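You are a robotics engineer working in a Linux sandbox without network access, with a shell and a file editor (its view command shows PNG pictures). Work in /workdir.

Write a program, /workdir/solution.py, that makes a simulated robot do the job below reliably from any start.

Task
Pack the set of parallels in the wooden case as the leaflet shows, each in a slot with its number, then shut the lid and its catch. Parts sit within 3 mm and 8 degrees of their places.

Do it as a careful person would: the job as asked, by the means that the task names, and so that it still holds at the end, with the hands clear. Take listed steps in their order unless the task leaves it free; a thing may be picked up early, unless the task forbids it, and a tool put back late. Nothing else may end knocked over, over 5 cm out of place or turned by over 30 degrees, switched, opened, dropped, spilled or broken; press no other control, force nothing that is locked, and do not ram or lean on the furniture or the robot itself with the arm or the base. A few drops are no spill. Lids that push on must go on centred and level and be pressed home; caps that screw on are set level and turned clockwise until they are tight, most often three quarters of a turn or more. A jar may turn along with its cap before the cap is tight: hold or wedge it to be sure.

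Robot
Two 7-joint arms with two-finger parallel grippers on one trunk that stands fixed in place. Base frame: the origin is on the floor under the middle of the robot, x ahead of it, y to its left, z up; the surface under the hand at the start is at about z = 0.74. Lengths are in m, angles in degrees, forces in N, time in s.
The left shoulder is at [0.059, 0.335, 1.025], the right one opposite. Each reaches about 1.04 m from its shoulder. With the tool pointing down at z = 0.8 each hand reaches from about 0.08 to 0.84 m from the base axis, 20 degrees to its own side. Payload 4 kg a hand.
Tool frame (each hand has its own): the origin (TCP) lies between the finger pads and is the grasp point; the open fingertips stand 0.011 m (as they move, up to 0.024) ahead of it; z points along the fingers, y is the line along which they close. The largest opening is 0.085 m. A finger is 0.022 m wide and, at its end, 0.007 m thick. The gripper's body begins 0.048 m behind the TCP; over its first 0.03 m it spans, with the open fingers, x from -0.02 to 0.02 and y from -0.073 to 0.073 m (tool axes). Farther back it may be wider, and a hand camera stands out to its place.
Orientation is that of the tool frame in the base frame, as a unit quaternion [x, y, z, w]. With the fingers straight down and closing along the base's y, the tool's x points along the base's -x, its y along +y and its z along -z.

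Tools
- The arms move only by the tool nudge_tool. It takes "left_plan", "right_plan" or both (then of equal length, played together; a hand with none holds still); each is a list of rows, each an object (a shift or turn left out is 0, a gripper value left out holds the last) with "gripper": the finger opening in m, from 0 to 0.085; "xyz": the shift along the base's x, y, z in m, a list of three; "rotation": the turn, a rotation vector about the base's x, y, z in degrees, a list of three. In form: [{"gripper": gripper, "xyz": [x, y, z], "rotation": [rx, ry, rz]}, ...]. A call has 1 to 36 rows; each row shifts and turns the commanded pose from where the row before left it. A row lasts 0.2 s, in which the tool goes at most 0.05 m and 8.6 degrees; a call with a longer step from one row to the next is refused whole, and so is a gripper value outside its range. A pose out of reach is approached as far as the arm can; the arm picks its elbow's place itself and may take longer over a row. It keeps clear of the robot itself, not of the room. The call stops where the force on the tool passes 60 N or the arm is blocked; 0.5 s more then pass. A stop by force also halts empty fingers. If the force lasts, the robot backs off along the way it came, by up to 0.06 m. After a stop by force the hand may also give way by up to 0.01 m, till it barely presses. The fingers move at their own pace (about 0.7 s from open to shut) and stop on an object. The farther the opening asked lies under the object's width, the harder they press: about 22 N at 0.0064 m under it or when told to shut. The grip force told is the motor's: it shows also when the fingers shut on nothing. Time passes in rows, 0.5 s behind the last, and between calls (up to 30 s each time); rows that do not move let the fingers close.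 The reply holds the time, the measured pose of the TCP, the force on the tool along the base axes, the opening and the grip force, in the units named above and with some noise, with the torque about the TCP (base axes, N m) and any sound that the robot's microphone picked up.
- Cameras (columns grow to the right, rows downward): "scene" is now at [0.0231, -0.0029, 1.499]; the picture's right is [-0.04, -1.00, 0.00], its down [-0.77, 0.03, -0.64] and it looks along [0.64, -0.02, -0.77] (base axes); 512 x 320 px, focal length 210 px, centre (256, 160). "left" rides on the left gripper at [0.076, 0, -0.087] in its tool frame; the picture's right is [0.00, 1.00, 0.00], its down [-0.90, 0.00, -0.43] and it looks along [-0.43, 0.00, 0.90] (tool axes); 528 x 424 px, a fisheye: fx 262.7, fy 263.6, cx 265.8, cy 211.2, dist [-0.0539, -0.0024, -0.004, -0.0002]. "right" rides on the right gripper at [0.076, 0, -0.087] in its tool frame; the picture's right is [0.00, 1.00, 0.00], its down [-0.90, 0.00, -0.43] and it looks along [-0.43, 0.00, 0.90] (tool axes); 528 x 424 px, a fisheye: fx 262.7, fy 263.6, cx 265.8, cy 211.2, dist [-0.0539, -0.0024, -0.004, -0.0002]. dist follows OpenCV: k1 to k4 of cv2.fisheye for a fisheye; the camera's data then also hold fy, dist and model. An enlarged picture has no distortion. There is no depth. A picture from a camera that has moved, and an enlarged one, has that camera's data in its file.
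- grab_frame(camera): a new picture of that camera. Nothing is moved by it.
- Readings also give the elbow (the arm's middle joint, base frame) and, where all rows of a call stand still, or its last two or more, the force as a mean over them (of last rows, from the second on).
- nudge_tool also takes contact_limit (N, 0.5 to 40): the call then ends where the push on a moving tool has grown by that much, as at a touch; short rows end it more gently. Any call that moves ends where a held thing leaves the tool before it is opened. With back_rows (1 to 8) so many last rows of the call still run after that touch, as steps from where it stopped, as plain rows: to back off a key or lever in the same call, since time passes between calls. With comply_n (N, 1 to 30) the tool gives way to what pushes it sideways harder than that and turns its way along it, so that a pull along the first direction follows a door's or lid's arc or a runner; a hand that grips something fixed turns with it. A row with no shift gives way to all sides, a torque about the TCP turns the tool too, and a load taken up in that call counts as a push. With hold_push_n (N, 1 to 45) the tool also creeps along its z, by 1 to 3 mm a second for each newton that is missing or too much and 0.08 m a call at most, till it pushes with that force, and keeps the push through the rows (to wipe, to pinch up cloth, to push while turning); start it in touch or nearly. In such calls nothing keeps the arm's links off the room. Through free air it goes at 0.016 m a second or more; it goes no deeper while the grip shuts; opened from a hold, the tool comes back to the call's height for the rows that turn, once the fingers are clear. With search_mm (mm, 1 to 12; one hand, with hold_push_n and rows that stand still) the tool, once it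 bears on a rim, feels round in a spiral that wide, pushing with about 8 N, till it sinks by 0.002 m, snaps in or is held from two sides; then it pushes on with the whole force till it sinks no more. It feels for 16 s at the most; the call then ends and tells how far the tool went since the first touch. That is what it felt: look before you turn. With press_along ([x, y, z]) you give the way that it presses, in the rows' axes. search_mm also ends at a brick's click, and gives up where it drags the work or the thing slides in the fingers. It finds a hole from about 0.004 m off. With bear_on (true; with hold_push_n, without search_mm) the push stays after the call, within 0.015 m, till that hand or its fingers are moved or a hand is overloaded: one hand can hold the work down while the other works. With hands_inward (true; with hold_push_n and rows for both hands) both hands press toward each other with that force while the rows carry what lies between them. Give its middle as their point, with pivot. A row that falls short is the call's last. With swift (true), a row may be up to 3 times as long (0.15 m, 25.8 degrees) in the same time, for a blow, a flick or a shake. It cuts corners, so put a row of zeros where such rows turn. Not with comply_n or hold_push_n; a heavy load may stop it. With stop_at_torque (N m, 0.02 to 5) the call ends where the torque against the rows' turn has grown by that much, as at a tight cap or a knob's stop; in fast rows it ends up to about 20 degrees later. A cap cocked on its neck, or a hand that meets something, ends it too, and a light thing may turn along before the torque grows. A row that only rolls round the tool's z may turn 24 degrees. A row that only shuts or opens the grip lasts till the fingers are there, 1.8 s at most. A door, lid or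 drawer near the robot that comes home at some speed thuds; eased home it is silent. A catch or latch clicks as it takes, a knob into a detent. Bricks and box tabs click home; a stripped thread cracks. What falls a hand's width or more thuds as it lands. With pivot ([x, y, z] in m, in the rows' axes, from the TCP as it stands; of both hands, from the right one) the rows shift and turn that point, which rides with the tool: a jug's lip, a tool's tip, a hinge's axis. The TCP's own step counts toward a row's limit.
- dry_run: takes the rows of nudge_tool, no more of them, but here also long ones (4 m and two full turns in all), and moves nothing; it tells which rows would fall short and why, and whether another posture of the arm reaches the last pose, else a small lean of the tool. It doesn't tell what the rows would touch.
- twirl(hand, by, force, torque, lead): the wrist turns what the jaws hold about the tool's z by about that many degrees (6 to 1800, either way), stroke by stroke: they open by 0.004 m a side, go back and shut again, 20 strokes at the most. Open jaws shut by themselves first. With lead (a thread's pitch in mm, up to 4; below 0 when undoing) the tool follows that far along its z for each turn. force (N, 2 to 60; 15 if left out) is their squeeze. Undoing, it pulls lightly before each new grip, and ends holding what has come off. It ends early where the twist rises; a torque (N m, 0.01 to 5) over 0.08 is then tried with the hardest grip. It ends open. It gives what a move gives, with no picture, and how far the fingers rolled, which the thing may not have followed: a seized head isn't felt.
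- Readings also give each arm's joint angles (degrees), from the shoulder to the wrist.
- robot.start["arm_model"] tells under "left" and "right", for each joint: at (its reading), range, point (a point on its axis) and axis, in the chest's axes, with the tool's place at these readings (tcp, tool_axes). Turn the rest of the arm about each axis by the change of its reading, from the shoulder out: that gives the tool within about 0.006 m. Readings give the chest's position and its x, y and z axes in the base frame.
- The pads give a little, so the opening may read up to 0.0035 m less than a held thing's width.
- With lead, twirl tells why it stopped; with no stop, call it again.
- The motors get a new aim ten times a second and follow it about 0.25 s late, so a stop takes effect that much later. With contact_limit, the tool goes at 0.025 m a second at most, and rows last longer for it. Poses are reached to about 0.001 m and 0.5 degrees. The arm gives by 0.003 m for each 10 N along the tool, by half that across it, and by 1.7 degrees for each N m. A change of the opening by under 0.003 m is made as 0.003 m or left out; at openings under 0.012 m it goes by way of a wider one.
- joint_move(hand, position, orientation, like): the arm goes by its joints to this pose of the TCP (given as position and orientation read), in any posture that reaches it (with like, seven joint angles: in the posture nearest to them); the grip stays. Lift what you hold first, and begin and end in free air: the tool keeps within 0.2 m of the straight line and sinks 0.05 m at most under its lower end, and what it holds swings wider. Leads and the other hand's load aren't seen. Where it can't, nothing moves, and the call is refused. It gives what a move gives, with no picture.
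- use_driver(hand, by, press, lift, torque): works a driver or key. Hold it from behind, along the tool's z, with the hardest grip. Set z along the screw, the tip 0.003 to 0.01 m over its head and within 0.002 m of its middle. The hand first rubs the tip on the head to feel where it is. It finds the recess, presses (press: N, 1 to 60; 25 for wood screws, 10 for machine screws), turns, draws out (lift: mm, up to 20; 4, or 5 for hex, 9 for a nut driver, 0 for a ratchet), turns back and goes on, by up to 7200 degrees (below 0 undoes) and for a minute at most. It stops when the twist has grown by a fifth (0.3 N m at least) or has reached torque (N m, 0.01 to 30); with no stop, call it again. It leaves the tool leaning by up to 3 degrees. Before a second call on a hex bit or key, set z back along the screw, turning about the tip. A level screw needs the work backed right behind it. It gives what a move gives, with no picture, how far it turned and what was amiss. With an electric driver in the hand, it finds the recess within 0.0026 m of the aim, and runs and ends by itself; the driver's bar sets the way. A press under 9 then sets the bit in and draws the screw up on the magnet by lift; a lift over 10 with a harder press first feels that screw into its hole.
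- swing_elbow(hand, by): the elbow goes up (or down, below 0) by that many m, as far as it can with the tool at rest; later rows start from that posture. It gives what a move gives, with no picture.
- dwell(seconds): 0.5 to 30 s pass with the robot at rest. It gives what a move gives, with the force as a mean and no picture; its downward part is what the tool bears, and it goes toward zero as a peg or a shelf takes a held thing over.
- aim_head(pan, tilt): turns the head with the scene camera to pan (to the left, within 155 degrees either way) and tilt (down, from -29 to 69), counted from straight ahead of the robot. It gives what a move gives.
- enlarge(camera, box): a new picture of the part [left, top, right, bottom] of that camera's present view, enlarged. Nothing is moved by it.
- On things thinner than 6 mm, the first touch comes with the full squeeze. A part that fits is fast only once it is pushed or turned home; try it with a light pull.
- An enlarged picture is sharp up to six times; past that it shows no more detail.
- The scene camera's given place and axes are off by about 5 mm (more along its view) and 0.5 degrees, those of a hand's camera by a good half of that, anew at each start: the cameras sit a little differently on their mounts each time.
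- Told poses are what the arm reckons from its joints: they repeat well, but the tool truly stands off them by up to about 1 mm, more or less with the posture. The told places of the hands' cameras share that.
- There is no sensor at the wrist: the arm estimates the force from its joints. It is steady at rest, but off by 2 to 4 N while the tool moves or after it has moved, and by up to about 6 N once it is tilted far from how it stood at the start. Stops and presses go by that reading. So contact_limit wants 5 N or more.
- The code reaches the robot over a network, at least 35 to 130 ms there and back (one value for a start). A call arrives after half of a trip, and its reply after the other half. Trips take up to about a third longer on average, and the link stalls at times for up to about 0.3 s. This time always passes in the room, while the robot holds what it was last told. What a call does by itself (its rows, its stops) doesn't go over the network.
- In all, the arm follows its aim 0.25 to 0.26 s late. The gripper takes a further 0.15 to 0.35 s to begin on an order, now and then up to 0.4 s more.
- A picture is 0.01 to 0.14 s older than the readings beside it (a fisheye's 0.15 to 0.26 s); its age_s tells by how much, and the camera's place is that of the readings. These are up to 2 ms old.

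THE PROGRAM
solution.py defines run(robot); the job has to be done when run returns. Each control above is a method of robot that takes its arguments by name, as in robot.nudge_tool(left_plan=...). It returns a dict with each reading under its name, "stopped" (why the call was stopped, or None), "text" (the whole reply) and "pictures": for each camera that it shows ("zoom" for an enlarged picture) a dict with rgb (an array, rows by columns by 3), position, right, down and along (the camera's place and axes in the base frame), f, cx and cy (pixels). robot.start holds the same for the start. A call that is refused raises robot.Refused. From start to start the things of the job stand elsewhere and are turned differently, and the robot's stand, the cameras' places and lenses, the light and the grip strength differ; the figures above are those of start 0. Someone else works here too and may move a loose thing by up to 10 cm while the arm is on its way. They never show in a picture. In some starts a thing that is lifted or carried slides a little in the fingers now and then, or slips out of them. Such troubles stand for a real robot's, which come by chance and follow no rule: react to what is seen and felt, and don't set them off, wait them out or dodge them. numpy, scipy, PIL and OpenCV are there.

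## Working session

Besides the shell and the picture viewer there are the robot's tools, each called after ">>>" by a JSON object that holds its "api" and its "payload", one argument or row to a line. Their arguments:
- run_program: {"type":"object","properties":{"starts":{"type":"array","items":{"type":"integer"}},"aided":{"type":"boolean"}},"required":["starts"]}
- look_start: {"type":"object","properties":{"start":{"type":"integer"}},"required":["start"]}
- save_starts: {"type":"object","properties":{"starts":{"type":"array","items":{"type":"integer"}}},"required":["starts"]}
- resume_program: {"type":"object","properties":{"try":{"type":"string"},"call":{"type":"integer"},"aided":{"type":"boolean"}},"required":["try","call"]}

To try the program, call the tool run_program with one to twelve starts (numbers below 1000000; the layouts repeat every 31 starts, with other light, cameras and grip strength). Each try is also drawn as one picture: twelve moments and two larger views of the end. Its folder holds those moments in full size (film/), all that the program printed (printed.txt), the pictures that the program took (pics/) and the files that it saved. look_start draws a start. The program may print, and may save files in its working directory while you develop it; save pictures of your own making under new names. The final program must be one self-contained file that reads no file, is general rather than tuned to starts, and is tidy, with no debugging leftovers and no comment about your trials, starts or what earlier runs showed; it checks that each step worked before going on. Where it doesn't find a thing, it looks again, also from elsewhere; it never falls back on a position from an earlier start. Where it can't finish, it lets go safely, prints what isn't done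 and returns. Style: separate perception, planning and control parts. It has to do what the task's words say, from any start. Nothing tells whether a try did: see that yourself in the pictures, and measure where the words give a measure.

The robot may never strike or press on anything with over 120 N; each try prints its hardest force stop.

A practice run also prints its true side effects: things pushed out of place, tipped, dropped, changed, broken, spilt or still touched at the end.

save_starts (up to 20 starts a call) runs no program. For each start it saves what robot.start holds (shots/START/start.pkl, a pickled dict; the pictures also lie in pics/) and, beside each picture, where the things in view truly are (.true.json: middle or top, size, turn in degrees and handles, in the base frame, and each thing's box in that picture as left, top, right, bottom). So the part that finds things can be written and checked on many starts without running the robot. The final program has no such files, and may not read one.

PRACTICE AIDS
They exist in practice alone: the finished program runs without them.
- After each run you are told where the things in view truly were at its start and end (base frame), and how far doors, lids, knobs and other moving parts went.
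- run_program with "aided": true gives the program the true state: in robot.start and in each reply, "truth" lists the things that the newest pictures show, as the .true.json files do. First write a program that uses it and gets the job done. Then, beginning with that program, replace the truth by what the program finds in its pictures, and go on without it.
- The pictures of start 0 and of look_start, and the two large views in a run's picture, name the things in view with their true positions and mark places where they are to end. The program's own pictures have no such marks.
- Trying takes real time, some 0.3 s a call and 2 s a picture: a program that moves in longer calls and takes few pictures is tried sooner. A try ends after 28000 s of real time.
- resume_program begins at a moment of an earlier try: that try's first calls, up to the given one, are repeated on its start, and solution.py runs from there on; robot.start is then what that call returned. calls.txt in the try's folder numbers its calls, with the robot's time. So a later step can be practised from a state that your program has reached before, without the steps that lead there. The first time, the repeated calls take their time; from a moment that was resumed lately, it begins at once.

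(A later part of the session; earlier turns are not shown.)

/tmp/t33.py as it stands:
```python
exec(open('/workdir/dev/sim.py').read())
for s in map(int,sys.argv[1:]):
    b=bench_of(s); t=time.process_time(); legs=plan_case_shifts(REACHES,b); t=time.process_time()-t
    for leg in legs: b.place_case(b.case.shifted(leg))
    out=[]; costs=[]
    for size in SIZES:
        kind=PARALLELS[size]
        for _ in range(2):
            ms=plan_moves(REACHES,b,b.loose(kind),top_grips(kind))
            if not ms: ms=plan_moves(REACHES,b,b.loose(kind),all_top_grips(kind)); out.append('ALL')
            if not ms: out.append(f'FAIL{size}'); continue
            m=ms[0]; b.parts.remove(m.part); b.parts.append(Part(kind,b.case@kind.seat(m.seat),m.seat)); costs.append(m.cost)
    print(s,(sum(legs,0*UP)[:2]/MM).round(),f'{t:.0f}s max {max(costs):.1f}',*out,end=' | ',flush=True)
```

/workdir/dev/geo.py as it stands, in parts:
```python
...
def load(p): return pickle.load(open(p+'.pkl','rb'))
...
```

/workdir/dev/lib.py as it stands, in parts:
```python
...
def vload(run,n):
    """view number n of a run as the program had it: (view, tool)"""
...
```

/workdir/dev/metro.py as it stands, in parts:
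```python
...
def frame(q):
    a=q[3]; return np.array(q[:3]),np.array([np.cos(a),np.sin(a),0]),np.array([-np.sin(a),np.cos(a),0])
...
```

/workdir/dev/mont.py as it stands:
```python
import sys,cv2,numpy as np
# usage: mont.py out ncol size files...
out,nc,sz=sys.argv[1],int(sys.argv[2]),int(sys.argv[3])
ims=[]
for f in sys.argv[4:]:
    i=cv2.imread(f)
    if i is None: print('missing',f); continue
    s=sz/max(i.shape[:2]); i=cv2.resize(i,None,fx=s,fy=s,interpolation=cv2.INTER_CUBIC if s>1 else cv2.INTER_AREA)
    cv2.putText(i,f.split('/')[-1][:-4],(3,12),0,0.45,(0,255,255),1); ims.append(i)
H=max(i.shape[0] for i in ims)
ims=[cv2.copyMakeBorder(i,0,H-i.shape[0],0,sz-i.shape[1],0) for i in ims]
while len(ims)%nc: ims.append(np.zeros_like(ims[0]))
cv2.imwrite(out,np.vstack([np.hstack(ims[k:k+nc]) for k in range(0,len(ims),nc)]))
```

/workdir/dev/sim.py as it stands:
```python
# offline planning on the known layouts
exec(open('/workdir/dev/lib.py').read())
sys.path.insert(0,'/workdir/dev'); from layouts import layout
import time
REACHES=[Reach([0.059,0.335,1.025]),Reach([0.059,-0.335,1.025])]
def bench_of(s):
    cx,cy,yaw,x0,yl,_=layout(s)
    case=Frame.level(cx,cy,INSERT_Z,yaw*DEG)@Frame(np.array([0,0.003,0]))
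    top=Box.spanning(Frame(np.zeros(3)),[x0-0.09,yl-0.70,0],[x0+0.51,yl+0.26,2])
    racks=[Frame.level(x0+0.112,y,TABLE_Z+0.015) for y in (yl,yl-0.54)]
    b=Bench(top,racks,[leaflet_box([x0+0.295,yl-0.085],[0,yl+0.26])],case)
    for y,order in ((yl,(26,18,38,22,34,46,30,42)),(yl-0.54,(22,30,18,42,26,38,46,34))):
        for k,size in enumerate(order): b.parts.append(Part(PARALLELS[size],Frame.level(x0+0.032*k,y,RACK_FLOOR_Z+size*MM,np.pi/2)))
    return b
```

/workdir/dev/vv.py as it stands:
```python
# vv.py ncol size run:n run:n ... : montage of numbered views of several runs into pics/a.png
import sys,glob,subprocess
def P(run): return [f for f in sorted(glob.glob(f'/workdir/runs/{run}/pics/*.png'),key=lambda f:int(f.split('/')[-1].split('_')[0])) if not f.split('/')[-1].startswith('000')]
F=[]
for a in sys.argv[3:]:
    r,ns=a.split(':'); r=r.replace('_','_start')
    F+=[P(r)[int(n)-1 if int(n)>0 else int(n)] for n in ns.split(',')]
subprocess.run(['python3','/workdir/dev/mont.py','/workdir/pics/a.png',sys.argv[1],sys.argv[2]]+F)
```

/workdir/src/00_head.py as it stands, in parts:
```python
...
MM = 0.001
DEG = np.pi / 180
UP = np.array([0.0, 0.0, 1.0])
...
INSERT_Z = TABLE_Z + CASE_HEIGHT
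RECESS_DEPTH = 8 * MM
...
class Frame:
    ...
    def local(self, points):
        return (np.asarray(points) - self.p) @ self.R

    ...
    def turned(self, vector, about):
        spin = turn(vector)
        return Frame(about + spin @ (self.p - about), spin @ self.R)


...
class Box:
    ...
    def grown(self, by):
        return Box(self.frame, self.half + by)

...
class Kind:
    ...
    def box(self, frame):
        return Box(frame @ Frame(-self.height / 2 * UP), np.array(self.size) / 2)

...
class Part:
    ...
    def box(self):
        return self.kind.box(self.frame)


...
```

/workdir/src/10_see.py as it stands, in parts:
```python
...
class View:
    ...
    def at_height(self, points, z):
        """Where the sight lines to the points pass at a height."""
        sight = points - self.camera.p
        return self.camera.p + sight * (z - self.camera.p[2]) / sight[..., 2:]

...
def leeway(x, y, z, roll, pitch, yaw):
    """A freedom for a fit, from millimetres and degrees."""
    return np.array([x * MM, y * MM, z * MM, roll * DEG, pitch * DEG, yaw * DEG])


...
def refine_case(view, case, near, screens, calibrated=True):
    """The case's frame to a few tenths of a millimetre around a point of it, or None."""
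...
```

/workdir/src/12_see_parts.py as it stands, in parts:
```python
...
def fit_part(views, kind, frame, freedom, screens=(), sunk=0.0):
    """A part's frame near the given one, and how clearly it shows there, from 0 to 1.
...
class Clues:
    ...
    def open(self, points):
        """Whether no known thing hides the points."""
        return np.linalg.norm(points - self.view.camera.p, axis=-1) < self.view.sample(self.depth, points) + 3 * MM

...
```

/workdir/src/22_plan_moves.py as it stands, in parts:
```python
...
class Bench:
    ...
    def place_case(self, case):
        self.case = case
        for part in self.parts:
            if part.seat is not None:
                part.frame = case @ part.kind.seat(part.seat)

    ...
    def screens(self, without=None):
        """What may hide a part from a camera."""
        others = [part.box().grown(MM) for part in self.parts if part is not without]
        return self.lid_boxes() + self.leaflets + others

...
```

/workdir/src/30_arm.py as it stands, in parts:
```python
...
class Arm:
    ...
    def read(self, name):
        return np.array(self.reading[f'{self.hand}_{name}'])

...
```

>>> {"api": "run_program", "payload": {
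  "starts": [63,64,65,66,68,70,71,72]
}}

```text
start 63: the program ran to its end; ended at 833 s after 441 calls; force stops 0; side effects: none; picture: runs/022_start63/film.png
truly, at the start (base frame, m): wooden case middle [0.679, -0.017, 0.754], turned 82.0 degrees; steel parallel middle [0.536, 0.245, 0.76], turned -90.0 degrees; steel parallel middle [0.568, 0.245, 0.756], turned -90.0 degrees; steel parallel middle [0.6, 0.245, 0.766], turned -90.0 degrees; steel parallel middle [0.632, 0.245, 0.758], turned -90.0 degrees; steel parallel middle [0.664, 0.245, 0.764], turned -90.0 degrees; steel parallel middle [0.696, 0.245, 0.77], turned -90.0 degrees; steel parallel middle [0.728, 0.245, 0.762], turned -90.0 degrees; steel parallel middle [0.76, 0.245, 0.768], turned -90.0 degrees; steel parallel middle [0.536, -0.295, 0.758], turned -90.0 degrees; steel parallel middle [0.568, -0.295, 0.762], turned -90.0 degrees; steel parallel middle [0.6, -0.295, 0.756], turned -90.0 degrees; steel parallel middle [0.632, -0.295, 0.768], turned -90.0 degrees; steel parallel middle [0.664, -0.295, 0.76], turned -90.0 degrees; steel parallel middle [0.696, -0.295, 0.766], turned -90.0 degrees; steel parallel middle [0.728, -0.295, 0.77], turned -90.0 degrees
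truly, at the end (base frame, m): wooden case middle [0.614, -0.018, 0.754], turned 79.0 degrees; steel parallel middle [0.657, 0.049, 0.773], turned 79.0 degrees; steel parallel middle [0.701, 0.04, 0.769], turned -101.0 degrees; steel parallel middle [0.591, 0.061, 0.779], turned -101.0 degrees; steel parallel middle [0.68, 0.044, 0.771], turned -101.0 degrees; steel parallel middle [0.613, 0.057, 0.777], turned -101.0 degrees; steel parallel middle [0.519, -0.075, 0.783], turned -101.0 degrees; steel parallel middle [0.636, 0.053, 0.775], turned -101.0 degrees; steel parallel middle [0.541, -0.08, 0.781], turned -101.0 degrees; steel parallel middle [0.652, -0.1, 0.771], turned -101.0 degrees; steel parallel middle [0.608, -0.091, 0.775], turned -101.0 degrees; steel parallel middle [0.673, -0.104, 0.769], turned -101.0 degrees; steel parallel middle [0.572, 0.067, 0.781], turned -101.0 degrees; steel parallel middle [0.629, -0.095, 0.773], turned -101.0 degrees; steel parallel middle [0.565, -0.083, 0.779], turned -101.0 degrees; steel parallel middle [0.551, 0.071, 0.783], turned -101.0 degrees
Trouble: the oil bottle does not go into its place.
Trouble: the oil bottle is not where it was.

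start 64: the program ran to its end; ended at 752 s after 400 calls; force stops 0; side effects: none; picture: runs/022_start64/film.png
truly, at the start (base frame, m): wooden case middle [0.676, 0.027, 0.754], turned 79.0 degrees; steel parallel middle [0.486, 0.295, 0.76], turned -90.0 degrees; steel parallel middle [0.518, 0.295, 0.756], turned -90.0 degrees; steel parallel middle [0.55, 0.295, 0.766], turned -90.0 degrees; steel parallel middle [0.582, 0.295, 0.758], turned -90.0 degrees; steel parallel middle [0.614, 0.295, 0.764], turned -90.0 degrees; steel parallel middle [0.646, 0.295, 0.77], turned -90.0 degrees; steel parallel middle [0.678, 0.295, 0.762], turned -90.0 degrees; steel parallel middle [0.71, 0.295, 0.768], turned -90.0 degrees; steel parallel middle [0.486, -0.245, 0.758], turned -90.0 degrees; steel parallel middle [0.518, -0.245, 0.762], turned -90.0 degrees; steel parallel middle [0.55, -0.245, 0.756], turned -90.0 degrees; steel parallel middle [0.582, -0.245, 0.768], turned -90.0 degrees; steel parallel middle [0.614, -0.245, 0.76], turned -90.0 degrees; steel parallel middle [0.646, -0.245, 0.766], turned -90.0 degrees; steel parallel middle [0.678, -0.245, 0.77], turned -90.0 degrees
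truly, at the end (base frame, m): wooden case middle [0.637, 0.025, 0.754], turned 78.0 degrees; steel parallel middle [0.681, 0.091, 0.773], turned 78.0 degrees; steel parallel middle [0.725, 0.081, 0.769], turned -102.0 degrees; steel parallel middle [0.617, 0.104, 0.779], turned 78.0 degrees; steel parallel middle [0.704, 0.086, 0.771], turned -102.0 degrees; steel parallel middle [0.637, 0.1, 0.777], turned -102.0 degrees; steel parallel middle [0.541, -0.03, 0.783], turned -102.0 degrees; steel parallel middle [0.661, 0.095, 0.775], turned -102.0 degrees; steel parallel middle [0.594, 0.11, 0.781], turned -102.0 degrees; steel parallel middle [0.628, -0.048, 0.775], turned -102.0 degrees; steel parallel middle [0.695, -0.062, 0.769], turned -102.0 degrees; steel parallel middle [0.565, -0.034, 0.781], turned -102.0 degrees; steel parallel middle [0.651, -0.053, 0.773], turned -102.0 degrees; steel parallel middle [0.587, -0.039, 0.779], turned -102.0 degrees; steel parallel middle [0.575, 0.115, 0.783], turned -102.0 degrees; steel parallel middle [0.606, -0.043, 0.777], turned -102.0 degrees

start 65: the program ran to its end; ended at 971 s after 460 calls; force stops 0; side effects: none; picture: runs/022_start65/film.png
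truly, at the start (base frame, m): wooden case middle [0.68, 0.015, 0.754], turned 36.0 degrees; steel parallel middle [0.486, 0.295, 0.76], turned -90.0 degrees; steel parallel middle [0.518, 0.295, 0.756], turned -90.0 degrees; steel parallel middle [0.55, 0.295, 0.766], turned -90.0 degrees; steel parallel middle [0.582, 0.295, 0.758], turned -90.0 degrees; steel parallel middle [0.614, 0.295, 0.764], turned -90.0 degrees; steel parallel middle [0.646, 0.295, 0.77], turned -90.0 degrees; steel parallel middle [0.678, 0.295, 0.762], turned -90.0 degrees; steel parallel middle [0.71, 0.295, 0.768], turned -90.0 degrees; steel parallel middle [0.486, -0.245, 0.758], turned -90.0 degrees; steel parallel middle [0.518, -0.245, 0.762], turned -90.0 degrees; steel parallel middle [0.55, -0.245, 0.756], turned -90.0 degrees; steel parallel middle [0.582, -0.245, 0.768], turned -90.0 degrees; steel parallel middle [0.614, -0.245, 0.76], turned -90.0 degrees; steel parallel middle [0.646, -0.245, 0.766], turned -90.0 degrees; steel parallel middle [0.678, -0.245, 0.77], turned -90.0 degrees
truly, at the end (base frame, m): wooden case middle [0.664, 0.012, 0.754], turned 35.0 degrees; steel parallel middle [0.647, -0.091, 0.769], turned 35.0 degrees; steel parallel middle [0.704, 0.086, 0.779], turned 35.0 degrees; steel parallel middle [0.634, -0.073, 0.771], turned 35.0 degrees; steel parallel middle [0.679, 0.122, 0.783], turned -145.0 degrees; steel parallel middle [0.728, 0.048, 0.775], turned 35.0 degrees; steel parallel middle [0.692, 0.104, 0.781], turned -145.0 degrees; steel parallel middle [0.755, 0.012, 0.771], turned -145.0 degrees; steel parallel middle [0.609, -0.036, 0.775], turned -145.0 degrees; steel parallel middle [0.768, -0.006, 0.769], turned -145.0 degrees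; steel parallel middle [0.57, 0.02, 0.781], turned -145.0 degrees; steel parallel middle [0.743, 0.03, 0.773], turned -145.0 degrees; steel parallel middle [0.583, 0.002, 0.779], turned -145.0 degrees; steel parallel middle [0.559, 0.036, 0.783], turned -146.0 degrees; steel parallel middle [0.596, -0.018, 0.777], turned -145.0 degrees; oil phial middle [0.634, 0.058, 0.782], turned -47.0 degrees
Trouble: the oilstone is not where it was.
Trouble: the oilstone is not where it was.

start 66: the program ran to its end; ended at 946 s after 467 calls; force stops 0; side effects: none; picture: runs/022_start66/film.png
truly, at the start (base frame, m): wooden case middle [0.733, -0.041, 0.754], turned 87.0 degrees; steel parallel middle [0.486, 0.245, 0.76], turned -90.0 degrees; steel parallel middle [0.518, 0.245, 0.756], turned -90.0 degrees; steel parallel middle [0.55, 0.245, 0.766], turned -90.0 degrees; steel parallel middle [0.582, 0.245, 0.758], turned -90.0 degrees; steel parallel middle [0.614, 0.245, 0.764], turned -90.0 degrees; steel parallel middle [0.646, 0.245, 0.77], turned -90.0 degrees; steel parallel middle [0.678, 0.245, 0.762], turned -90.0 degrees; steel parallel middle [0.71, 0.245, 0.768], turned -90.0 degrees; steel parallel middle [0.486, -0.295, 0.758], turned -90.0 degrees; steel parallel middle [0.518, -0.295, 0.762], turned -90.0 degrees; steel parallel middle [0.55, -0.295, 0.756], turned -90.0 degrees; steel parallel middle [0.582, -0.295, 0.768], turned -90.0 degrees; steel parallel middle [0.614, -0.295, 0.76], turned -90.0 degrees; steel parallel middle [0.646, -0.295, 0.766], turned -90.0 degrees; steel parallel middle [0.678, -0.295, 0.77], turned -90.0 degrees
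truly, at the end (base frame, m): wooden case middle [0.594, -0.043, 0.754], turned 86.0 degrees; steel parallel middle [0.63, 0.028, 0.773], turned -94.0 degrees; steel parallel middle [0.674, 0.025, 0.769], turned -95.0 degrees; steel parallel middle [0.553, -0.114, 0.779], turned -94.0 degrees; steel parallel middle [0.652, 0.026, 0.771], turned -94.0 degrees; steel parallel middle [0.585, 0.032, 0.777], turned -94.0 degrees; steel parallel middle [0.51, -0.11, 0.783], turned -94.0 degrees; steel parallel middle [0.607, 0.03, 0.775], turned -94.0 degrees; steel parallel middle [0.531, -0.113, 0.781], turned -95.0 degrees; steel parallel middle [0.597, -0.116, 0.775], turned -94.0 degrees; steel parallel middle [0.663, -0.121, 0.769], turned -94.0 degrees; steel parallel middle [0.543, 0.036, 0.781], turned -94.0 degrees; steel parallel middle [0.619, -0.118, 0.773], turned -94.0 degrees; steel parallel middle [0.563, 0.035, 0.779], turned -94.0 degrees; steel parallel middle [0.521, 0.038, 0.783], turned -95.0 degrees; steel parallel middle [0.575, -0.115, 0.777], turned -94.0 degrees
Trouble: the oilstone is not where it was.
Trouble: the oilstone slipped out of the fingers.
Trouble: the oilstone slipped out of the fingers.

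start 68: the program ran to its end; ended at 847 s after 407 calls; force stops 0; side effects: none; picture: runs/022_start68/film.png
truly, at the start (base frame, m): wooden case middle [0.669, -0.057, 0.754], turned -2.0 degrees; steel parallel middle [0.486, 0.295, 0.76], turned -90.0 degrees; steel parallel middle [0.518, 0.295, 0.756], turned -90.0 degrees; steel parallel middle [0.55, 0.295, 0.766], turned -90.0 degrees; steel parallel middle [0.582, 0.295, 0.758], turned -90.0 degrees; steel parallel middle [0.614, 0.295, 0.764], turned -90.0 degrees; steel parallel middle [0.646, 0.295, 0.77], turned -90.0 degrees; steel parallel middle [0.678, 0.295, 0.762], turned -90.0 degrees; steel parallel middle [0.71, 0.295, 0.768], turned -90.0 degrees; steel parallel middle [0.486, -0.245, 0.758], turned -90.0 degrees; steel parallel middle [0.518, -0.245, 0.762], turned -90.0 degrees; steel parallel middle [0.55, -0.245, 0.756], turned -90.0 degrees; steel parallel middle [0.582, -0.245, 0.768], turned -90.0 degrees; steel parallel middle [0.614, -0.245, 0.76], turned -90.0 degrees; steel parallel middle [0.646, -0.245, 0.766], turned -90.0 degrees; steel parallel middle [0.678, -0.245, 0.77], turned -90.0 degrees
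truly, at the end (base frame, m): wooden case middle [0.67, -0.057, 0.754], turned -2.0 degrees; steel parallel middle [0.595, -0.085, 0.773], turned -2.0 degrees; steel parallel middle [0.593, -0.129, 0.769], turned -2.0 degrees; steel parallel middle [0.598, -0.019, 0.779], turned -2.0 degrees; steel parallel middle [0.594, -0.107, 0.771], turned -2.0 degrees; steel parallel middle [0.597, -0.041, 0.777], turned -2.0 degrees; steel parallel middle [0.747, 0.02, 0.783], turned -2.0 degrees; steel parallel middle [0.596, -0.062, 0.775], turned -2.0 degrees; steel parallel middle [0.747, -0.002, 0.781], turned -3.0 degrees; steel parallel middle [0.744, -0.067, 0.775], turned 178.0 degrees; steel parallel middle [0.741, -0.134, 0.769], turned 178.0 degrees; steel parallel middle [0.599, 0.003, 0.781], turned 178.0 degrees; steel parallel middle [0.743, -0.089, 0.773], turned 178.0 degrees; steel parallel middle [0.746, -0.022, 0.779], turned 178.0 degrees; steel parallel middle [0.6, 0.028, 0.783], turned 178.0 degrees; steel parallel middle [0.745, -0.046, 0.777], turned 177.0 degrees

start 70: the program ran to its end; ended at 1042 s after 466 calls; force stops 0; side effects: none; picture: runs/022_start70/film.png
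truly, at the start (base frame, m): wooden case middle [0.722, -0.113, 0.754], turned 150.0 degrees; steel parallel middle [0.486, 0.195, 0.76], turned -90.0 degrees; steel parallel middle [0.518, 0.195, 0.756], turned -90.0 degrees; steel parallel middle [0.55, 0.195, 0.766], turned -90.0 degrees; steel parallel middle [0.582, 0.195, 0.758], turned -90.0 degrees; steel parallel middle [0.614, 0.195, 0.764], turned -90.0 degrees; steel parallel middle [0.646, 0.195, 0.77], turned -90.0 degrees; steel parallel middle [0.678, 0.195, 0.762], turned -90.0 degrees; steel parallel middle [0.71, 0.195, 0.768], turned -90.0 degrees; steel parallel middle [0.486, -0.345, 0.758], turned -90.0 degrees; steel parallel middle [0.518, -0.345, 0.762], turned -90.0 degrees; steel parallel middle [0.55, -0.345, 0.756], turned -90.0 degrees; steel parallel middle [0.582, -0.345, 0.768], turned -90.0 degrees; steel parallel middle [0.614, -0.345, 0.76], turned -90.0 degrees; steel parallel middle [0.646, -0.345, 0.766], turned -90.0 degrees; steel parallel middle [0.678, -0.345, 0.77], turned -90.0 degrees
truly, at the end (base frame, m): wooden case middle [0.703, -0.097, 0.754], turned 151.0 degrees; steel parallel middle [0.653, -0.035, 0.773], turned -29.0 degrees; steel parallel middle [0.804, -0.067, 0.769], turned -29.0 degrees; steel parallel middle [0.622, -0.093, 0.779], turned -29.0 degrees; steel parallel middle [0.664, -0.016, 0.771], turned -29.0 degrees; steel parallel middle [0.632, -0.074, 0.777], turned -29.0 degrees; steel parallel middle [0.601, -0.132, 0.783], turned -28.0 degrees; steel parallel middle [0.643, -0.054, 0.775], turned -29.0 degrees; steel parallel middle [0.611, -0.113, 0.781], turned -28.0 degrees; oil phial middle [0.678, -0.145, 0.782], turned -45.0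 degrees; deburring stone middle [0.715, -0.075, 0.77], turned 151.0 degrees; light module middle [0.513, -0.6, 0.761], turned -90.0 degrees; light module middle [0.608, -0.6, 0.761], turned -90.0 degrees; guide bar middle [0.603, 0.509, 0.746], turned 0.0 degrees; light module middle [0.513, -0.69, 0.761], turned -90.0 degrees; guide bar middle [0.603, 0.561, 0.746], turned 0.0 degrees
Trouble: the oilstone had to be pushed.
Trouble: the oilstone had to be pushed.
Trouble: the 34 mm parallel did not come between the fingers.
Trouble: the 34 mm parallel had to be pushed.

start 71: the program ran to its end; ended at 817 s after 396 calls; force stops 0; side effects: none; picture: runs/022_start71/film.png
truly, at the start (base frame, m): wooden case middle [0.62, 0.036, 0.754], turned -172.0 degrees; steel parallel middle [0.486, 0.295, 0.76], turned -90.0 degrees; steel parallel middle [0.518, 0.295, 0.756], turned -90.0 degrees; steel parallel middle [0.55, 0.295, 0.766], turned -90.0 degrees; steel parallel middle [0.582, 0.295, 0.758], turned -90.0 degrees; steel parallel middle [0.614, 0.295, 0.764], turned -90.0 degrees; steel parallel middle [0.646, 0.295, 0.77], turned -90.0 degrees; steel parallel middle [0.678, 0.295, 0.762], turned -90.0 degrees; steel parallel middle [0.71, 0.295, 0.768], turned -90.0 degrees; steel parallel middle [0.486, -0.245, 0.758], turned -90.0 degrees; steel parallel middle [0.518, -0.245, 0.762], turned -90.0 degrees; steel parallel middle [0.55, -0.245, 0.756], turned -90.0 degrees; steel parallel middle [0.582, -0.245, 0.768], turned -90.0 degrees; steel parallel middle [0.614, -0.245, 0.76], turned -90.0 degrees; steel parallel middle [0.646, -0.245, 0.766], turned -90.0 degrees; steel parallel middle [0.678, -0.245, 0.77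], turned -90.0 degrees
truly, at the end (base frame, m): wooden case middle [0.62, 0.036, 0.754], turned -172.0 degrees; steel parallel middle [0.69, 0.077, 0.773], turned 8.0 degrees; steel parallel middle [0.684, 0.121, 0.769], turned 8.0 degrees; steel parallel middle [0.553, -0.011, 0.779], turned 8.0 degrees; steel parallel middle [0.687, 0.099, 0.771], turned 8.0 degrees; steel parallel middle [0.696, 0.034, 0.777], turned 8.0 degrees; steel parallel middle [0.559, -0.053, 0.783], turned 8.0 degrees; steel parallel middle [0.693, 0.056, 0.775], turned 8.0 degrees; steel parallel middle [0.702, -0.01, 0.781], turned 8.0 degrees; steel parallel middle [0.55, 0.013, 0.777], turned -172.0 degrees; oil phial middle [0.629, -0.017, 0.782], turned 117.0 degrees; deburring stone middle [0.617, 0.063, 0.77], turned 8.0 degrees; light module middle [0.513, -0.5, 0.761], turned -90.0 degrees; light module middle [0.513, -0.59, 0.761], turned -90.0 degrees; light module middle [0.608, -0.5, 0.761], turned -90.0 degrees; light module middle [0.608, -0.59, 0.761], turned -90.0 degrees

start 72: the program ran to its end; ended at 892 s after 411 calls; force stops 0; side effects: none; picture: runs/022_start72/film.png
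truly, at the start (base frame, m): wooden case middle [0.684, -0.003, 0.754], turned 165.0 degrees; steel parallel middle [0.486, 0.295, 0.76], turned -90.0 degrees; steel parallel middle [0.518, 0.295, 0.756], turned -90.0 degrees; steel parallel middle [0.55, 0.295, 0.766], turned -90.0 degrees; steel parallel middle [0.582, 0.295, 0.758], turned -90.0 degrees; steel parallel middle [0.614, 0.295, 0.764], turned -90.0 degrees; steel parallel middle [0.646, 0.295, 0.77], turned -90.0 degrees; steel parallel middle [0.678, 0.295, 0.762], turned -90.0 degrees; steel parallel middle [0.71, 0.295, 0.768], turned -90.0 degrees; steel parallel middle [0.486, -0.245, 0.758], turned -90.0 degrees; steel parallel middle [0.518, -0.245, 0.762], turned -90.0 degrees; steel parallel middle [0.55, -0.245, 0.756], turned -90.0 degrees; steel parallel middle [0.582, -0.245, 0.768], turned -90.0 degrees; steel parallel middle [0.614, -0.245, 0.76], turned -90.0 degrees; steel parallel middle [0.646, -0.245, 0.766], turned -90.0 degrees; steel parallel middle [0.678, -0.245, 0.77], turned -90.0 degrees
truly, at the end (base frame, m): wooden case middle [0.668, -0.001, 0.754], turned 167.0 degrees; steel parallel middle [0.748, 0.012, 0.773], turned -13.0 degrees; steel parallel middle [0.758, 0.055, 0.769], turned -13.0 degrees; steel parallel middle [0.589, -0.02, 0.779], turned -13.0 degrees; steel parallel middle [0.753, 0.033, 0.771], turned -13.0 degrees; steel parallel middle [0.593, 0.0, 0.777], turned -13.0 degrees; steel parallel middle [0.723, -0.096, 0.783], turned -13.0 degrees; steel parallel middle [0.598, 0.024, 0.775], turned -13.0 degrees; steel parallel middle [0.584, -0.041, 0.781], turned -13.0 degrees; deburring stone middle [0.674, 0.024, 0.77], turned 167.0 degrees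; light module middle [0.513, -0.5, 0.761], turned -90.0 degrees; light module middle [0.513, -0.59, 0.761], turned -90.0 degrees; light module middle [0.608, -0.5, 0.761], turned -90.0 degrees; light module middle [0.608, -0.59, 0.761], turned -90.0 degrees; terminal housing middle [0.513, -0.68, 0.761], turned -90.0 degrees; guide bar middle [0.603, 0.609, 0.746], turned 0.0 degrees
```

```bash
cd /workdir; cat /tmp/t33a.txt; echo; cat runs/022_start63/printed.txt | cut -c1-300 | head; ls runs/022_start63/film; for d in runs/022_*; do echo "== $d"; grep "TROUBLE\|!!\|PUSH\|STOPPED\|DRAG\| catch\| lid \| shut" $d/log.txt | cut -c1-190; done
```

```text
0 [0. 0.] 1s max 1.7 | 2 [-50.   0.] 2s max 1.7 | 4 [-125.  -50.] 14s max 1.8 | 6 [0. 0.] 1s max 1.7 | 8 [-25.  25.] 2s max 2.3 | 10 [-25.   0.] 2s max 1.8 | 12 [0. 0.] 1s max 1.7 | 14 [ 0. 25.] 1s max 2.4 | 16 [0. 0.] 1s max 1.7 | 18 [0. 0.] 1s max 1.7 | 20 [0. 0.] 1s max 1.8 | 22 [-100.    0.] 12s max 1.7 | 24 [0. 0.] 1s max 1.9 | 26 [0. 0.] 1s max 1.7 | 28 [0. 0.] 1s max 2.0 | 30 [-50.   0.] 5s max 1.8 | 
Trouble: the oil bottle does not go into its place.
Trouble: the oil bottle is not where it was.
00_0s.png
01_33s.png
02_81s.png
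03_111s.png
04_145s.png
05_190s.png
06_271s.png
07_338s.png
08_420s.png
09_521s.png
10_713s.png
11_833s.png
== runs/022_start63
 151.1 v022 TROUBLE the oil bottle does not go into its place
 162.2 v023 TROUBLE the oil bottle is not where it was
 241.3 v035 DRAG [array([-0.075,  0.   ,  0.   ])] 1.091338893471683
 812.0 v101   lid [-3.8, 0.2, 0.9, -0.2, -0.2, 0.1] [-7.3 -3.6  1.1] 0.026
 818.7 v102   shut [0.1, -0.2, 0.2, 0.0, 0.0, -0.0] 120 0.9666666666666667
 826.1 v102 !! right None ['heard: click'] False [  7.8  68.9  -6.8  46.  -27.5  62.9 -11.1]
 826.1 v102   catch [4.3, -0.1, -0.6, 0.3, 0.7, -0.1] [ 7.6  0.1 -0.3] 1
== runs/022_start64
 169.9 v025 DRAG [array([-0.05,  0.  ,  0.  ])] 1.1550186523860795
 726.0 v091   lid [-2.5, 0.3, -0.6, 0.2, -1.5, 0.2] [-3.9  1.4  1.4] 0.026
 732.0 v092   shut [0.2, -0.8, 0.2, 0.0, 0.0, -0.1] 114 0.9736842105263158
 744.9 v092 !! right None ['heard: click'] False [  7.7  72.3  -5.8  44.4 -40.3  60.2  -4.6]
 744.9 v092   catch [4.6, -0.2, -0.6, 0.3, 0.6, 0.1] [ 7.4  0.5 -5.1] 1
== runs/022_start65
 163.7 v022 TROUBLE the oilstone is not where it was
 228.9 v034 DRAG [array([-0.025,  0.   ,  0.   ])] 0.9797212192035776
 233.7 v035 TROUBLE the oilstone is not where it was
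 302.5 v044 DRAG [array([-0.025,  0.   ,  0.   ])] 0.9797386522517249
 944.6 v110   lid [-2.4, -0.2, 1.4, -0.1, -0.7, -0.2] [-4.4  1.5 -0.8] 0.0259
 950.8 v111   shut [-0.2, 1.8, 0.1, 0.0, 0.0, 0.1] 120 0.975
 964.4 v111 !! right None ['heard: click'] False [ 22.5  64.4  18.9  49.5 -30.9  63.  -58.6]
 964.4 v111   catch [6.3, -0.3, -2.1, 0.3, 0.7, 0.5] [ 4.4 -4.1  1.3] 1
== runs/022_start66
 176.2 v026 TROUBLE the oilstone is not where it was
 239.2 v035 !! right stopped in row 18 (right hand): the held thing left the tool; the commanded pose is now the measured one [] False [-15.6  40.7 -23.1  96.5  -7.5  43.4  -0.2]
 239.2 v035 TROUBLE the oilstone slipped out of the fingers
 306.7 v044 !! right stopped in row 22 (right hand): the held thing left the tool; the commanded pose is now the measured one [] False [45.1 42.4 -3.1 95.6 20.  23.8 60.1]
 306.7 v044 TROUBLE the oilstone slipped out of the fingers
 373.1 v052 DRAG [array([-0.15,  0.  ,  0.  ])] 1.430429513107947
 927.0 v118   lid [-2.8, 0.0, 2.3, 0.2, -0.9, 0.2] [-3.8  2.8 -1. ] 0.0261
 932.3 v119   shut [0.2, -0.3, 0.2, 0.0, 0.0, -0.0] 120 0.9833333333333333
 939.4 v119 !! right None ['heard: click'] False [  4.9  69.1 -12.3  46.1 -21.5  65.9  -7.2]
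 939.4 v119   catch [4.4, -0.4, -2.2, 0.2, 0.7, 0.1] [ 8.1  1.9 -2.7] 1
== runs/022_start68
 199.6 v027 DRAG [] None
 823.7 v091   lid [0.1, 0.4, 1.5, -0.0, -0.3, -0.0] [ 0.6 -0.9 -1.1] 0.0259
 829.2 v092   shut [0.1, 0.5, 0.2, 0.0, 0.0, -0.1] 120 0.95
 840.1 v092 !! right None ['heard: click'] False [ 16.4  56.2  11.7  66.4 -20.3  58.   88.4]
 840.1 v092   catch [-4.7, 0.4, -1.4, -0.0, -0.4, 0.2] [-0.1 -7.9  1.1] 1
== runs/022_start70
 163.3 v020 PUSH behind [-49. -84.   0.] tool z [ 0.33  0.55 -0.77] went [-49. -84.   0.] [-1.9  2.   0.4]
 164.5 v020 TROUBLE the oilstone had to be pushed
 216.6 v028 PUSH behind [-37.  29.   0.] tool z [ 0.4   0.5  -0.77] went [-38.  29.  -1.] [ 0.2 -1.1 -0.5]
 217.8 v028 TROUBLE the oilstone had to be pushed
 276.6 v036 DRAG [array([-0.025,  0.025,  0.   ])] 1.0641829739914022
 572.1 v067 TROUBLE the 34 mm parallel did not come between the fingers
 609.6 v071 PUSH behind [-47.   0.   0.] tool z [ 0.    0.34 -0.94] went [-34.  -1.   6.] [1.7 2.3 0.9]
 610.9 v071 TROUBLE the 34 mm parallel had to be pushed
1012.0 v111   lid [4.0, 0.1, 1.5, -0.0, 0.8, -0.1] [-3.7 -7.3 -0.2] 0.026
1021.6 v111 !! right None ['heard: thud'] False [  5.4  41.6 -22.6  58.1  15.7  72.5  25.8]
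1021.6 v112   shut [-0.1, 0.3, 0.1, 0.0, 0.0, -0.0] 117 0.9572649572649573
1033.9 v112 !! left None ['heard: click'] False [ 23.2  63.8   5.7  52.4 -20.5  46.3 107.5]
1033.9 v112   catch [-5.5, -0.2, -1.2, 0.1, -0.4, -0.2] [2.2 3.1 0.2] 1
== runs/022_start71
 183.4 v025 DRAG [] None
 793.9 v089   lid [-4.3, -0.1, 0.2, -0.1, -0.8, 0.1] [ 1.5 -5.2  1.1] 0.026
 800.1 v090   shut [0.0, 0.6, 0.2, 0.0, 0.0, -0.1] 116 0.9827586206896551
 810.5 v090 !! left None ['heard: click'] False [13.8 49.7 -1.3 81.1 -8.2 46.8 73. ]
 810.5 v090   catch [-4.5, -0.2, -0.8, -0.2, -0.5, -0.1] [-2.2  8.5  1.2] 1
== runs/022_start72
 192.3 v025 DRAG [array([-0.025,  0.   ,  0.   ])] 0.9821648788852855
 868.8 v091   lid [-3.8, -0.7, 1.2, -0.1, -0.4, 0.1] [ 1.4 -4.9 -0.3] 0.0259
 875.1 v092   shut [-0.2, 0.7, 0.1, 0.0, 0.0, 0.0] 118 0.9830508474576272
 885.4 v092 !! left None ['heard: click'] False [ 18.6  63.7   8.5  48.9 -16.4  68.1  94.2]
 885.4 v092   catch [-4.9, -0.5, -0.4, 0.2, -0.4, -0.3] [ 0.1  5.4 -0.2] 1
```

View /workdir/runs/022_start70/film.png

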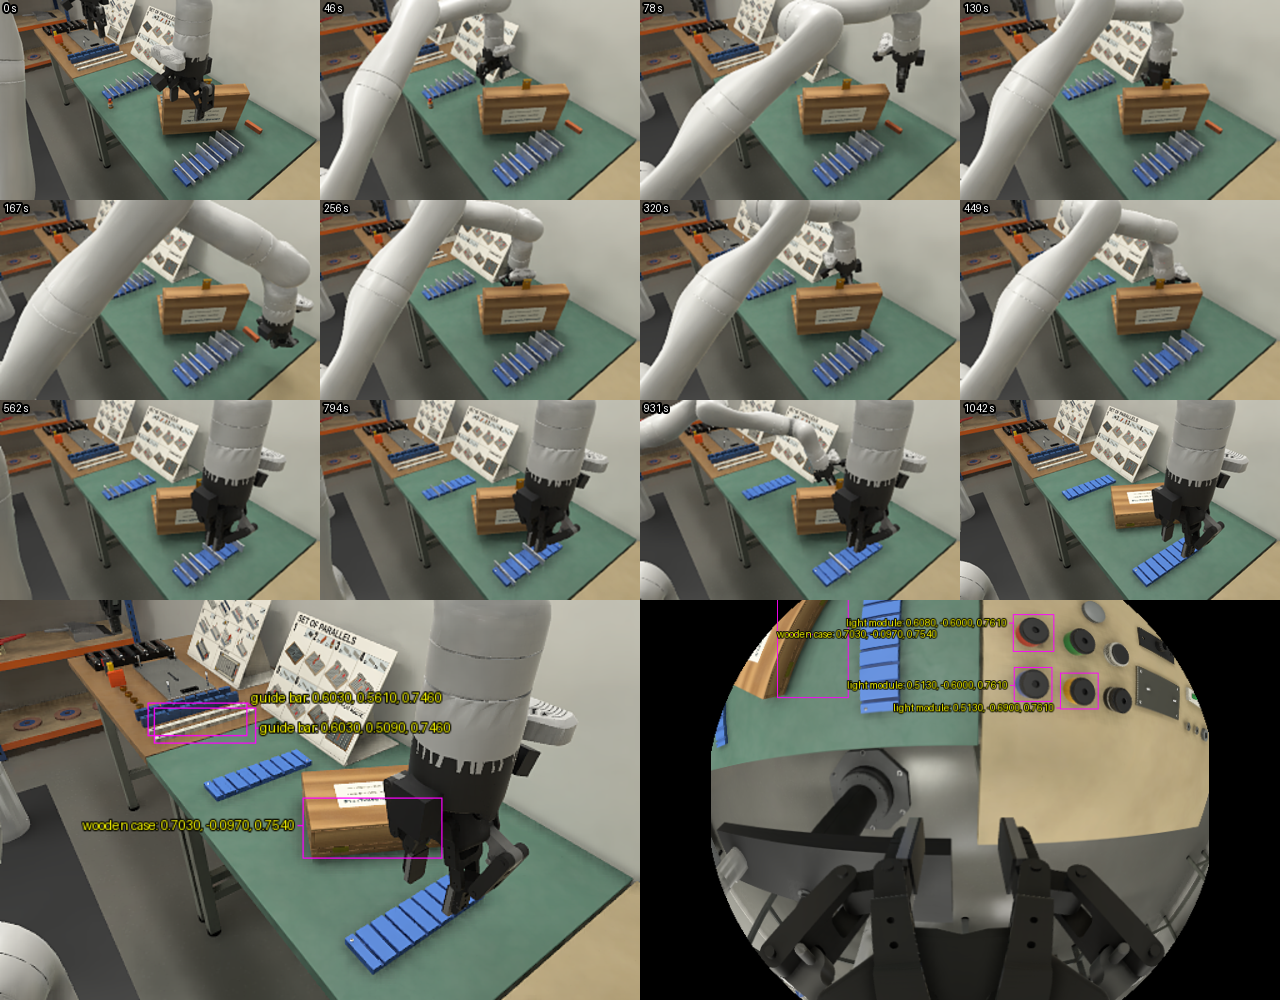

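```bash
cd /workdir && export OMP_NUM_THREADS=1; (python3 /tmp/t33.py $(seq 1 2 29) > /tmp/t33b.txt 2>&1 &); grep -il "probe" runs/*/log.txt | head; grep -h -i "probe" runs/017*/log.txt runs/018*/log.txt 2>/dev/null | cut -c1-220 | head -30; python3 - <<'E'
import json,glob
f=sorted(glob.glob('/workdir/runs/021_start0/pics/*.json'))[:3]; print(f)
print(glob.glob('/workdir/runs/021_start0/pics/*.true.json')[:3])
E
```

```text
runs/019_start0/log.txt
runs/019_start16/log.txt
runs/019_start21/log.txt
runs/019_start27/log.txt
runs/019_start5/log.txt
runs/019_start7/log.txt
['/workdir/runs/021_start0/pics/000_left.json', '/workdir/runs/021_start0/pics/000_right.json', '/workdir/runs/021_start0/pics/000_scene.json']
[]
```

```bash
cd /workdir && grep -h -i "probe" runs/019*/log.txt | cut -c1-200 | head -40
```

```text
 282.1 v038   probe held 0.004 [(46, 0)]
 284.3 v039   probe open 0.0101 [(46, 0)]
 285.6 v040   probe up 0.0101 [(46, 0)]
 386.6 v055   probe held 0.004 [(46, 0), (42, 0)]
 388.2 v056   probe open 0.0101 [(46, 0), (42, 0)]
 389.4 v057   probe up 0.0101 [(46, 0), (42, 0)]
 425.1 v062   probe held 0.004 [(46, 0), (42, 0), (42, 0)]
 427.1 v063   probe open 0.0101 [(46, 0), (42, 0), (42, 0)]
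 428.3 v064   probe up 0.0101 [(46, 0), (42, 0), (42, 0)]
 559.5 v080   probe held 0.004 [(38, 90), (46, 0), (42, 0), (42, 0)]
 561.3 v081   probe open 0.0101 [(38, 90), (46, 0), (42, 0), (42, 0)]
 562.6 v082   probe up 0.0101 [(38, 90), (46, 0), (42, 0), (42, 0)]
 591.8 v088   probe held 0.004 [(38, 90), (46, 0), (42, 0), (42, 0)]
 594.3 v089   probe open 0.0101 [(38, 90), (46, 0), (42, 0), (42, 0)]
 595.5 v090   probe up 0.0101 [(38, 90), (46, 0), (42, 0), (42, 0)]
 136.1 v021   probe held 0.0128 []
 137.6 v022   probe open 0.0248 []
 138.9 v023   probe up 0.0248 []
 195.7 v033   probe held 0.016 []
 197.2 v034   probe open 0.028 []
 198.7 v035   probe up 0.028 []
 305.4 v042   probe held 0.004 [(42, 0)]
 306.6 v043   probe open 0.01 [(42, 0)]
 307.8 v044   probe up 0.01 [(42, 0)]
 513.3 v079   probe held 0.004 [(38, 1), (42, 0)]
 515.2 v080   probe open 0.01 [(38, 0), (42, 0)]
 516.4 v081   probe up 0.01 [(38, 0), (42, 0)]
 539.4 v087   probe held 0.004 [(38, 0), (42, 0)]
 541.1 v088   probe open 0.01 [(38, 0), (42, 0)]
 542.3 v089   probe up 0.01 [(38, 0), (42, 0)]
 565.8 v095   probe held 0.004 [(38, 0), (42, 0)]
 568.0 v096   probe open 0.01 [(38, 0), (42, 0)]
 569.2 v097   probe up 0.01 [(38, 0), (42, 0)]
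 592.9 v103   probe held 0.004 [(38, 0), (42, 0)]
 595.0 v104   probe open 0.01 [(38, 0), (42, 0)]
 596.2 v105   probe up 0.01 [(38, 0), (42, 0)]
 149.3 v021   probe held 0.0128 []
 150.9 v022   probe open 0.0244 []
 152.3 v023   probe up 0.0244 []
 187.9 v028   probe held 0.0161 []
```

```bash
cd /workdir && ls runs/022_start63 | grep -v "^v[0-9]"; tail -5 runs/022_start63/calls.txt | cut -c1-200; cat > dev/chk.py <<'E'
# chk.py: stdin lines "name cx cy yaw  x y z  x y z ..." (mm) -> residuals of the plates in the case frame
import sys,numpy as np
from scipy.optimize import least_squares
for l in sys.stdin:
    w=l.split()
    if not w: continue
    v=np.array(w[1:],float); c=v[:3]; P=v[3:].reshape(-1,3); size=np.round((P[:,2]-760)*2)
    def res(x):
        a=np.radians(x[2]); q=(P[:,:2]-x[:2])@np.array([[np.cos(a),-np.sin(a)],[np.sin(a),np.cos(a)]])
        return q-np.c_[np.sign(q[:,0])*73.9,(size-32)/4*22+2.6]
    x=least_squares(lambda x:np.r_[(res(x)[size<36]).ravel(),(x-c)*[1,1,1]],c).x
    r=res(x); o=np.argsort(-size)
    print(w[0],(x-c).round(1),' '.join(f'{size[k]:.0f}:{r[k,0]:.1f},{r[k,1]:.1f}' for k in o if size[k]>36 or np.hypot(*r[k])>1.5))
E
python3 dev/chk.py <<'E'
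63 614 -18 79 657 49 773 701 40 769 591 61 779 680 44 771 613 57 777 519 -75 783 636 53 775 541 -80 781 652 -100 771 608 -91 775 673 -104 769 572 67 781 629 -95 773 565 -83 779 551 71 783
64 637 25 78 681 91 773 725 81 769 617 104 779 704 86 771 637 100 777 541 -30 783 661 95 775 594 110 781 628 -48 775 695 -62 769 565 -34 781 651 -53 773 587 -39 779 575 115 783 606 -43 777
65 664 12 35 647 -91 769 704 86 779 634 -73 771 679 122 783 728 48 775 692 104 781 755 12 771 609 -36 775 768 -6 769 570 20 781 743 30 773 583 2 779 559 36 783 596 -18 777
66 594 -43 86 630 28 773 674 25 769 553 -114 779 652 26 771 585 32 777 510 -110 783 607 30 775 531 -113 781 597 -116 775 663 -121 769 543 36 781 619 -118 773 563 35 779 521 38 783 575 -115 777
68 670 -57 -2 595 -85 773 593 -129 769 598 -19 779 594 -107 771 597 -41 777 747 20 783 596 -62 775 747 -2 781 744 -67 775 741 -134 769 599 3 781 743 -89 773 746 -22 779 600 28 783 745 -46 777
E
```

```text
calls.txt
film
film.png
log.txt
pics
printed.txt
solution.py
437 822.0 s nudge_tool
438 826.1 s nudge_tool
439 827.3 s nudge_tool
440 829.1 s nudge_tool
441 832.9 s nudge_tool
63 [-0.3  0.2  0.1] 46:-0.2,2.6 46:1.4,-1.2 42:1.4,-0.6 42:-1.0,2.0 38:-0.9,1.6 38:0.6,-0.1
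64 [-0.7  0.3 -0.2] 46:-0.4,1.8 46:0.7,-0.6 42:0.8,-0.5 42:-0.1,1.7 38:-1.1,-0.0 38:0.6,-1.0 34:0.7,1.6 34:-0.8,1.6 18:1.0,-1.4
65 [0.3 0.6 0. ] 46:0.9,1.6 46:1.1,0.1 42:0.9,2.7 42:1.2,1.4 38:0.7,1.7 38:1.2,2.5 30:-1.4,0.8
66 [-0.   0.3 -0.2] 46:0.7,-0.8 46:1.3,-0.9 42:0.9,-1.0 42:-0.8,0.1 38:-0.2,0.1 38:1.4,1.0
68 [0.  0.2 0.1] 46:0.4,-0.2 46:1.0,2.8 42:0.9,-0.2 42:1.2,-0.2 38:0.6,-0.3 38:0.8,1.8
```

```bash
cd /workdir && for d in runs/019_*; do echo $d; grep -h -i "probe" $d/log.txt | grep -E ", [3-9]\)" | cut -c1-150 | head -7; done; cat /tmp/t33b.txt
```

```text
runs/019_start0
runs/019_start16
runs/019_start21
runs/019_start27
runs/019_start5
runs/019_start7
1 [-75.   0.] 8s max 1.7 | 3 [-25.   0.] 2s max 1.9 | 5 [0. 0.] 1s max 1.9 | 7 [0. 0.] 1s max 1.7 | 9 [0. 0.] 1s max 1.7 | 11 [0. 0.] 1s max 2.0 | 13 [0. 0.] 1s max 1.7 | 15 [  0. -25.] 2s max 1.9 | 17 [-25.   0.] 2s max 2.0 | 19 [-150.    0.] 3s max 1.7 | 21 [0. 0.] 1s max 1.7 | 23 [0. 0.] 1s max 1.7 | 25 [-200.   50.] 15s max 2.5 | 27 [0. 0.] 1s max 2.1 | 29 [-100.   25.] 4s max 2.0 | 
```

```bash
cd /workdir && export OMP_NUM_THREADS=1; cat > /tmp/t41.py <<'E'
exec(open('/workdir/dev/lib.py').read())
run=sys.argv[1]
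for n in range(int(sys.argv[2]),int(sys.argv[3])):
    v,tool=vload(run,n); b=v.bench
    if b is None or v.lens is not None: continue
    case=refine_case(v,b.case,v.at_height(v.camera([0,0,0.2])[None],INSERT_Z)[0],b.screens())
    if case is None: continue
    b.place_case(case); out=[]
    for p in b.parts:
        if p.seat is not None and p.kind.name[:2] in('46','42','38'):
            scr=b.screens(without=p)+([v.load.kind.box(tool@v.load.frame).grown(2*MM)] if v.load else [])
            fits=[]
            for roll in (-6.8,0,6.8):
                f=p.frame.turned(-roll*DEG*p.frame.R[:,0],p.frame(-p.kind.height*UP))
                fits.append(fit_part([v],p.kind,f,leeway(0.6,0.3,0.2,0,0.1,0.2),scr,RECESS_DEPTH)[1])
            if max(fits)>0.25: out.append(f'{p.kind.name[:2]}{"LR"[p.seat]}:{"-0+"[np.argmax(fits)]}')
    print(n,'held' if v.load else 'insp',v.load.kind.name[:2] if v.load else b.parts[-1].kind.name[:2],'x%+d'%(case.local(tool.p)[0]/MM),*out,flush=True)
E
python3 /tmp/t41.py 022_start63 36 72
```

```text
36 insp oi x-4
37 insp oi x-13
39 held 46 x+67
40 held 46 x+70
41 insp 46 x-3 46R:0
43 held 46 x-68
44 held 46 x-69
45 insp 46 x-5 46L:0
47 held 42 x-73 46L:0
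48 held 42 x-74 46L:0
49 insp 42 x-8 46L:+ 42L:0
51 held 42 x+69 46R:0
52 held 42 x+73 46R:0 42L:0
53 insp 42 x-3 46R:0 42R:0
55 held 38 x-76 46L:+ 42L:0
56 held 38 x-73 46L:+ 42L:0
57 insp 38 x-146 46L:+ 42L:+ 38L:0
59 held 38 x+74 46R:0 42R:0
60 held 38 x+73 46R:0 42R:0
61 insp 38 x+147 46R:0 42R:0 38R:0
63 held 34 x+73 46R:0 42R:0 38R:0
64 held 34 x+73 46R:0 42R:0 38R:0
65 insp 34 x+147 46R:- 42R:0 38R:+
67 held 34 x-77 46L:+ 42L:+ 38L:0
68 held 34 x-74 46L:0 42L:+ 38L:0
69 insp 34 x-146 46L:+ 42L:+ 38L:0
71 held 30 x-76 42L:+ 38L:0
```

```bash
cd /workdir && awk '$2>="v046" && $2<="v053"' runs/022_start63/log.txt | cut -c1-200; python3 dev/vv.py 2 528 022_63:48,49
```

```text
 337.8 v046 TAKE 42 mm parallel left [-0.1, 0.7, -0.7, 0.0, -0.0, -0.1] 0.67 cost 1.25 grip [0.0, 0.0, 3.9]
 341.4 v046   pinch 0.004 [-2.   0.9 -0.9]
 348.9 v047   case [-0.1, 0.2, 0.0, 0.0, 0.0, -0.0]
 348.9 v047   held [(0.65, [-0.0, 0.1, -0.9, -0.0, 0.0, -0.0]), (0.62, [-0.2, 0.1, -1.2, -0.0, 0.0, -0.0]), (0.52, [-0.3, 0.1, -1.7, -0.0, 0.5, -0.0])]
 351.9 v048   case [-0.1, 0.1, -0.0, 0.0, 0.0, 0.0]
 351.9 v048   held [(0.66, [0.2, 0.1, -0.5, -0.0, -0.0, -0.0]), (0.63, [-0.2, 0.1, -1.3, -0.0, 0.0, -0.0]), (0.53, [-0.2, 0.1, -1.7, -0.0, 0.5, -0.0])]
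 353.7 v048   stage True [0.1, -0.3, -0.2, 0.0, -0.2, -0.2] [-0.2  0.3 -2.6]
 354.9 v048   stage True [0.3, 0.3, -0.1, -0.4, 0.2, -0.2] [-0.2 -1.1 -2.7]
 357.6 v048   stage True [-0.3, 0.0, 0.2, 0.4, 0.1, 0.2] [-0.4  0.8 -3.6]
 359.4 v048   seat [0.8, 0.3, -0.3, 0.2, -0.1, 0.2] [-4.1  3.4  9.4]
 365.6 v049   case [0.3, -0.0, -0.0, 0.0, 0.0, 0.0]
 365.6 v049   seated [0.65 0.29 0.36 0.52] [-0.6, -0.0, -0.8, 0.0, 0.0, -0.0]
 374.1 v050 TAKE 42 mm parallel right [0.2, 0.6, -0.8, 0.0, -0.0, -0.1] 0.66 cost 0.96 grip [0.0, 0.0, 3.9]
 377.7 v050   pinch 0.004 [ 1.1 -0.3  0.7]
 384.9 v051   case [0.8, 0.2, -0.1, 0.0, 0.0, -0.0]
 384.9 v051   held [(0.61, [-0.1, 0.3, -0.9, 0.0, -0.2, 0.0]), (0.59, [-0.4, 0.3, -1.6, 0.0, -0.0, 0.0]), (0.49, [-0.3, 0.3, -1.6, 0.0, -0.1, 0.0])]
 387.9 v052   case [0.0, -0.0, -0.0, 0.0, 0.0, -0.1]
 387.9 v052   held [(0.58, [0.2, 0.2, -0.9, -0.0, -0.0, 0.0]), (0.56, [-0.2, 0.3, -1.5, -0.0, 0.0, 0.0]), (0.46, [-0.4, 0.2, -1.8, -0.0, 0.2, 0.0])]
 389.7 v052   stage True [-0.4, 0.4, -0.2, 0.2, -0.0, -0.0] [ 0.8 -0.2 -0.8]
 390.9 v052   stage True [0.3, -0.1, 0.2, 0.2, -0.1, -0.0] [ 0.5 -0.2 -0.9]
 393.5 v052   stage True [-0.4, 0.1, 0.8, -0.3, 0.1, 0.0] [ 0.  -0.7 -1.3]
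 395.4 v052   seat [0.8, -0.0, -0.7, -0.3, 0.1, 0.0] [-2.5 -3.4 10.3]
 401.6 v053   case [-0.3, -0.0, -0.0, 0.0, 0.0, -0.0]
 401.6 v053   seated [0.61 0.27 0.38 0.36] [1.1, -0.3, 0.0, -0.0, -0.0, 0.1]
```

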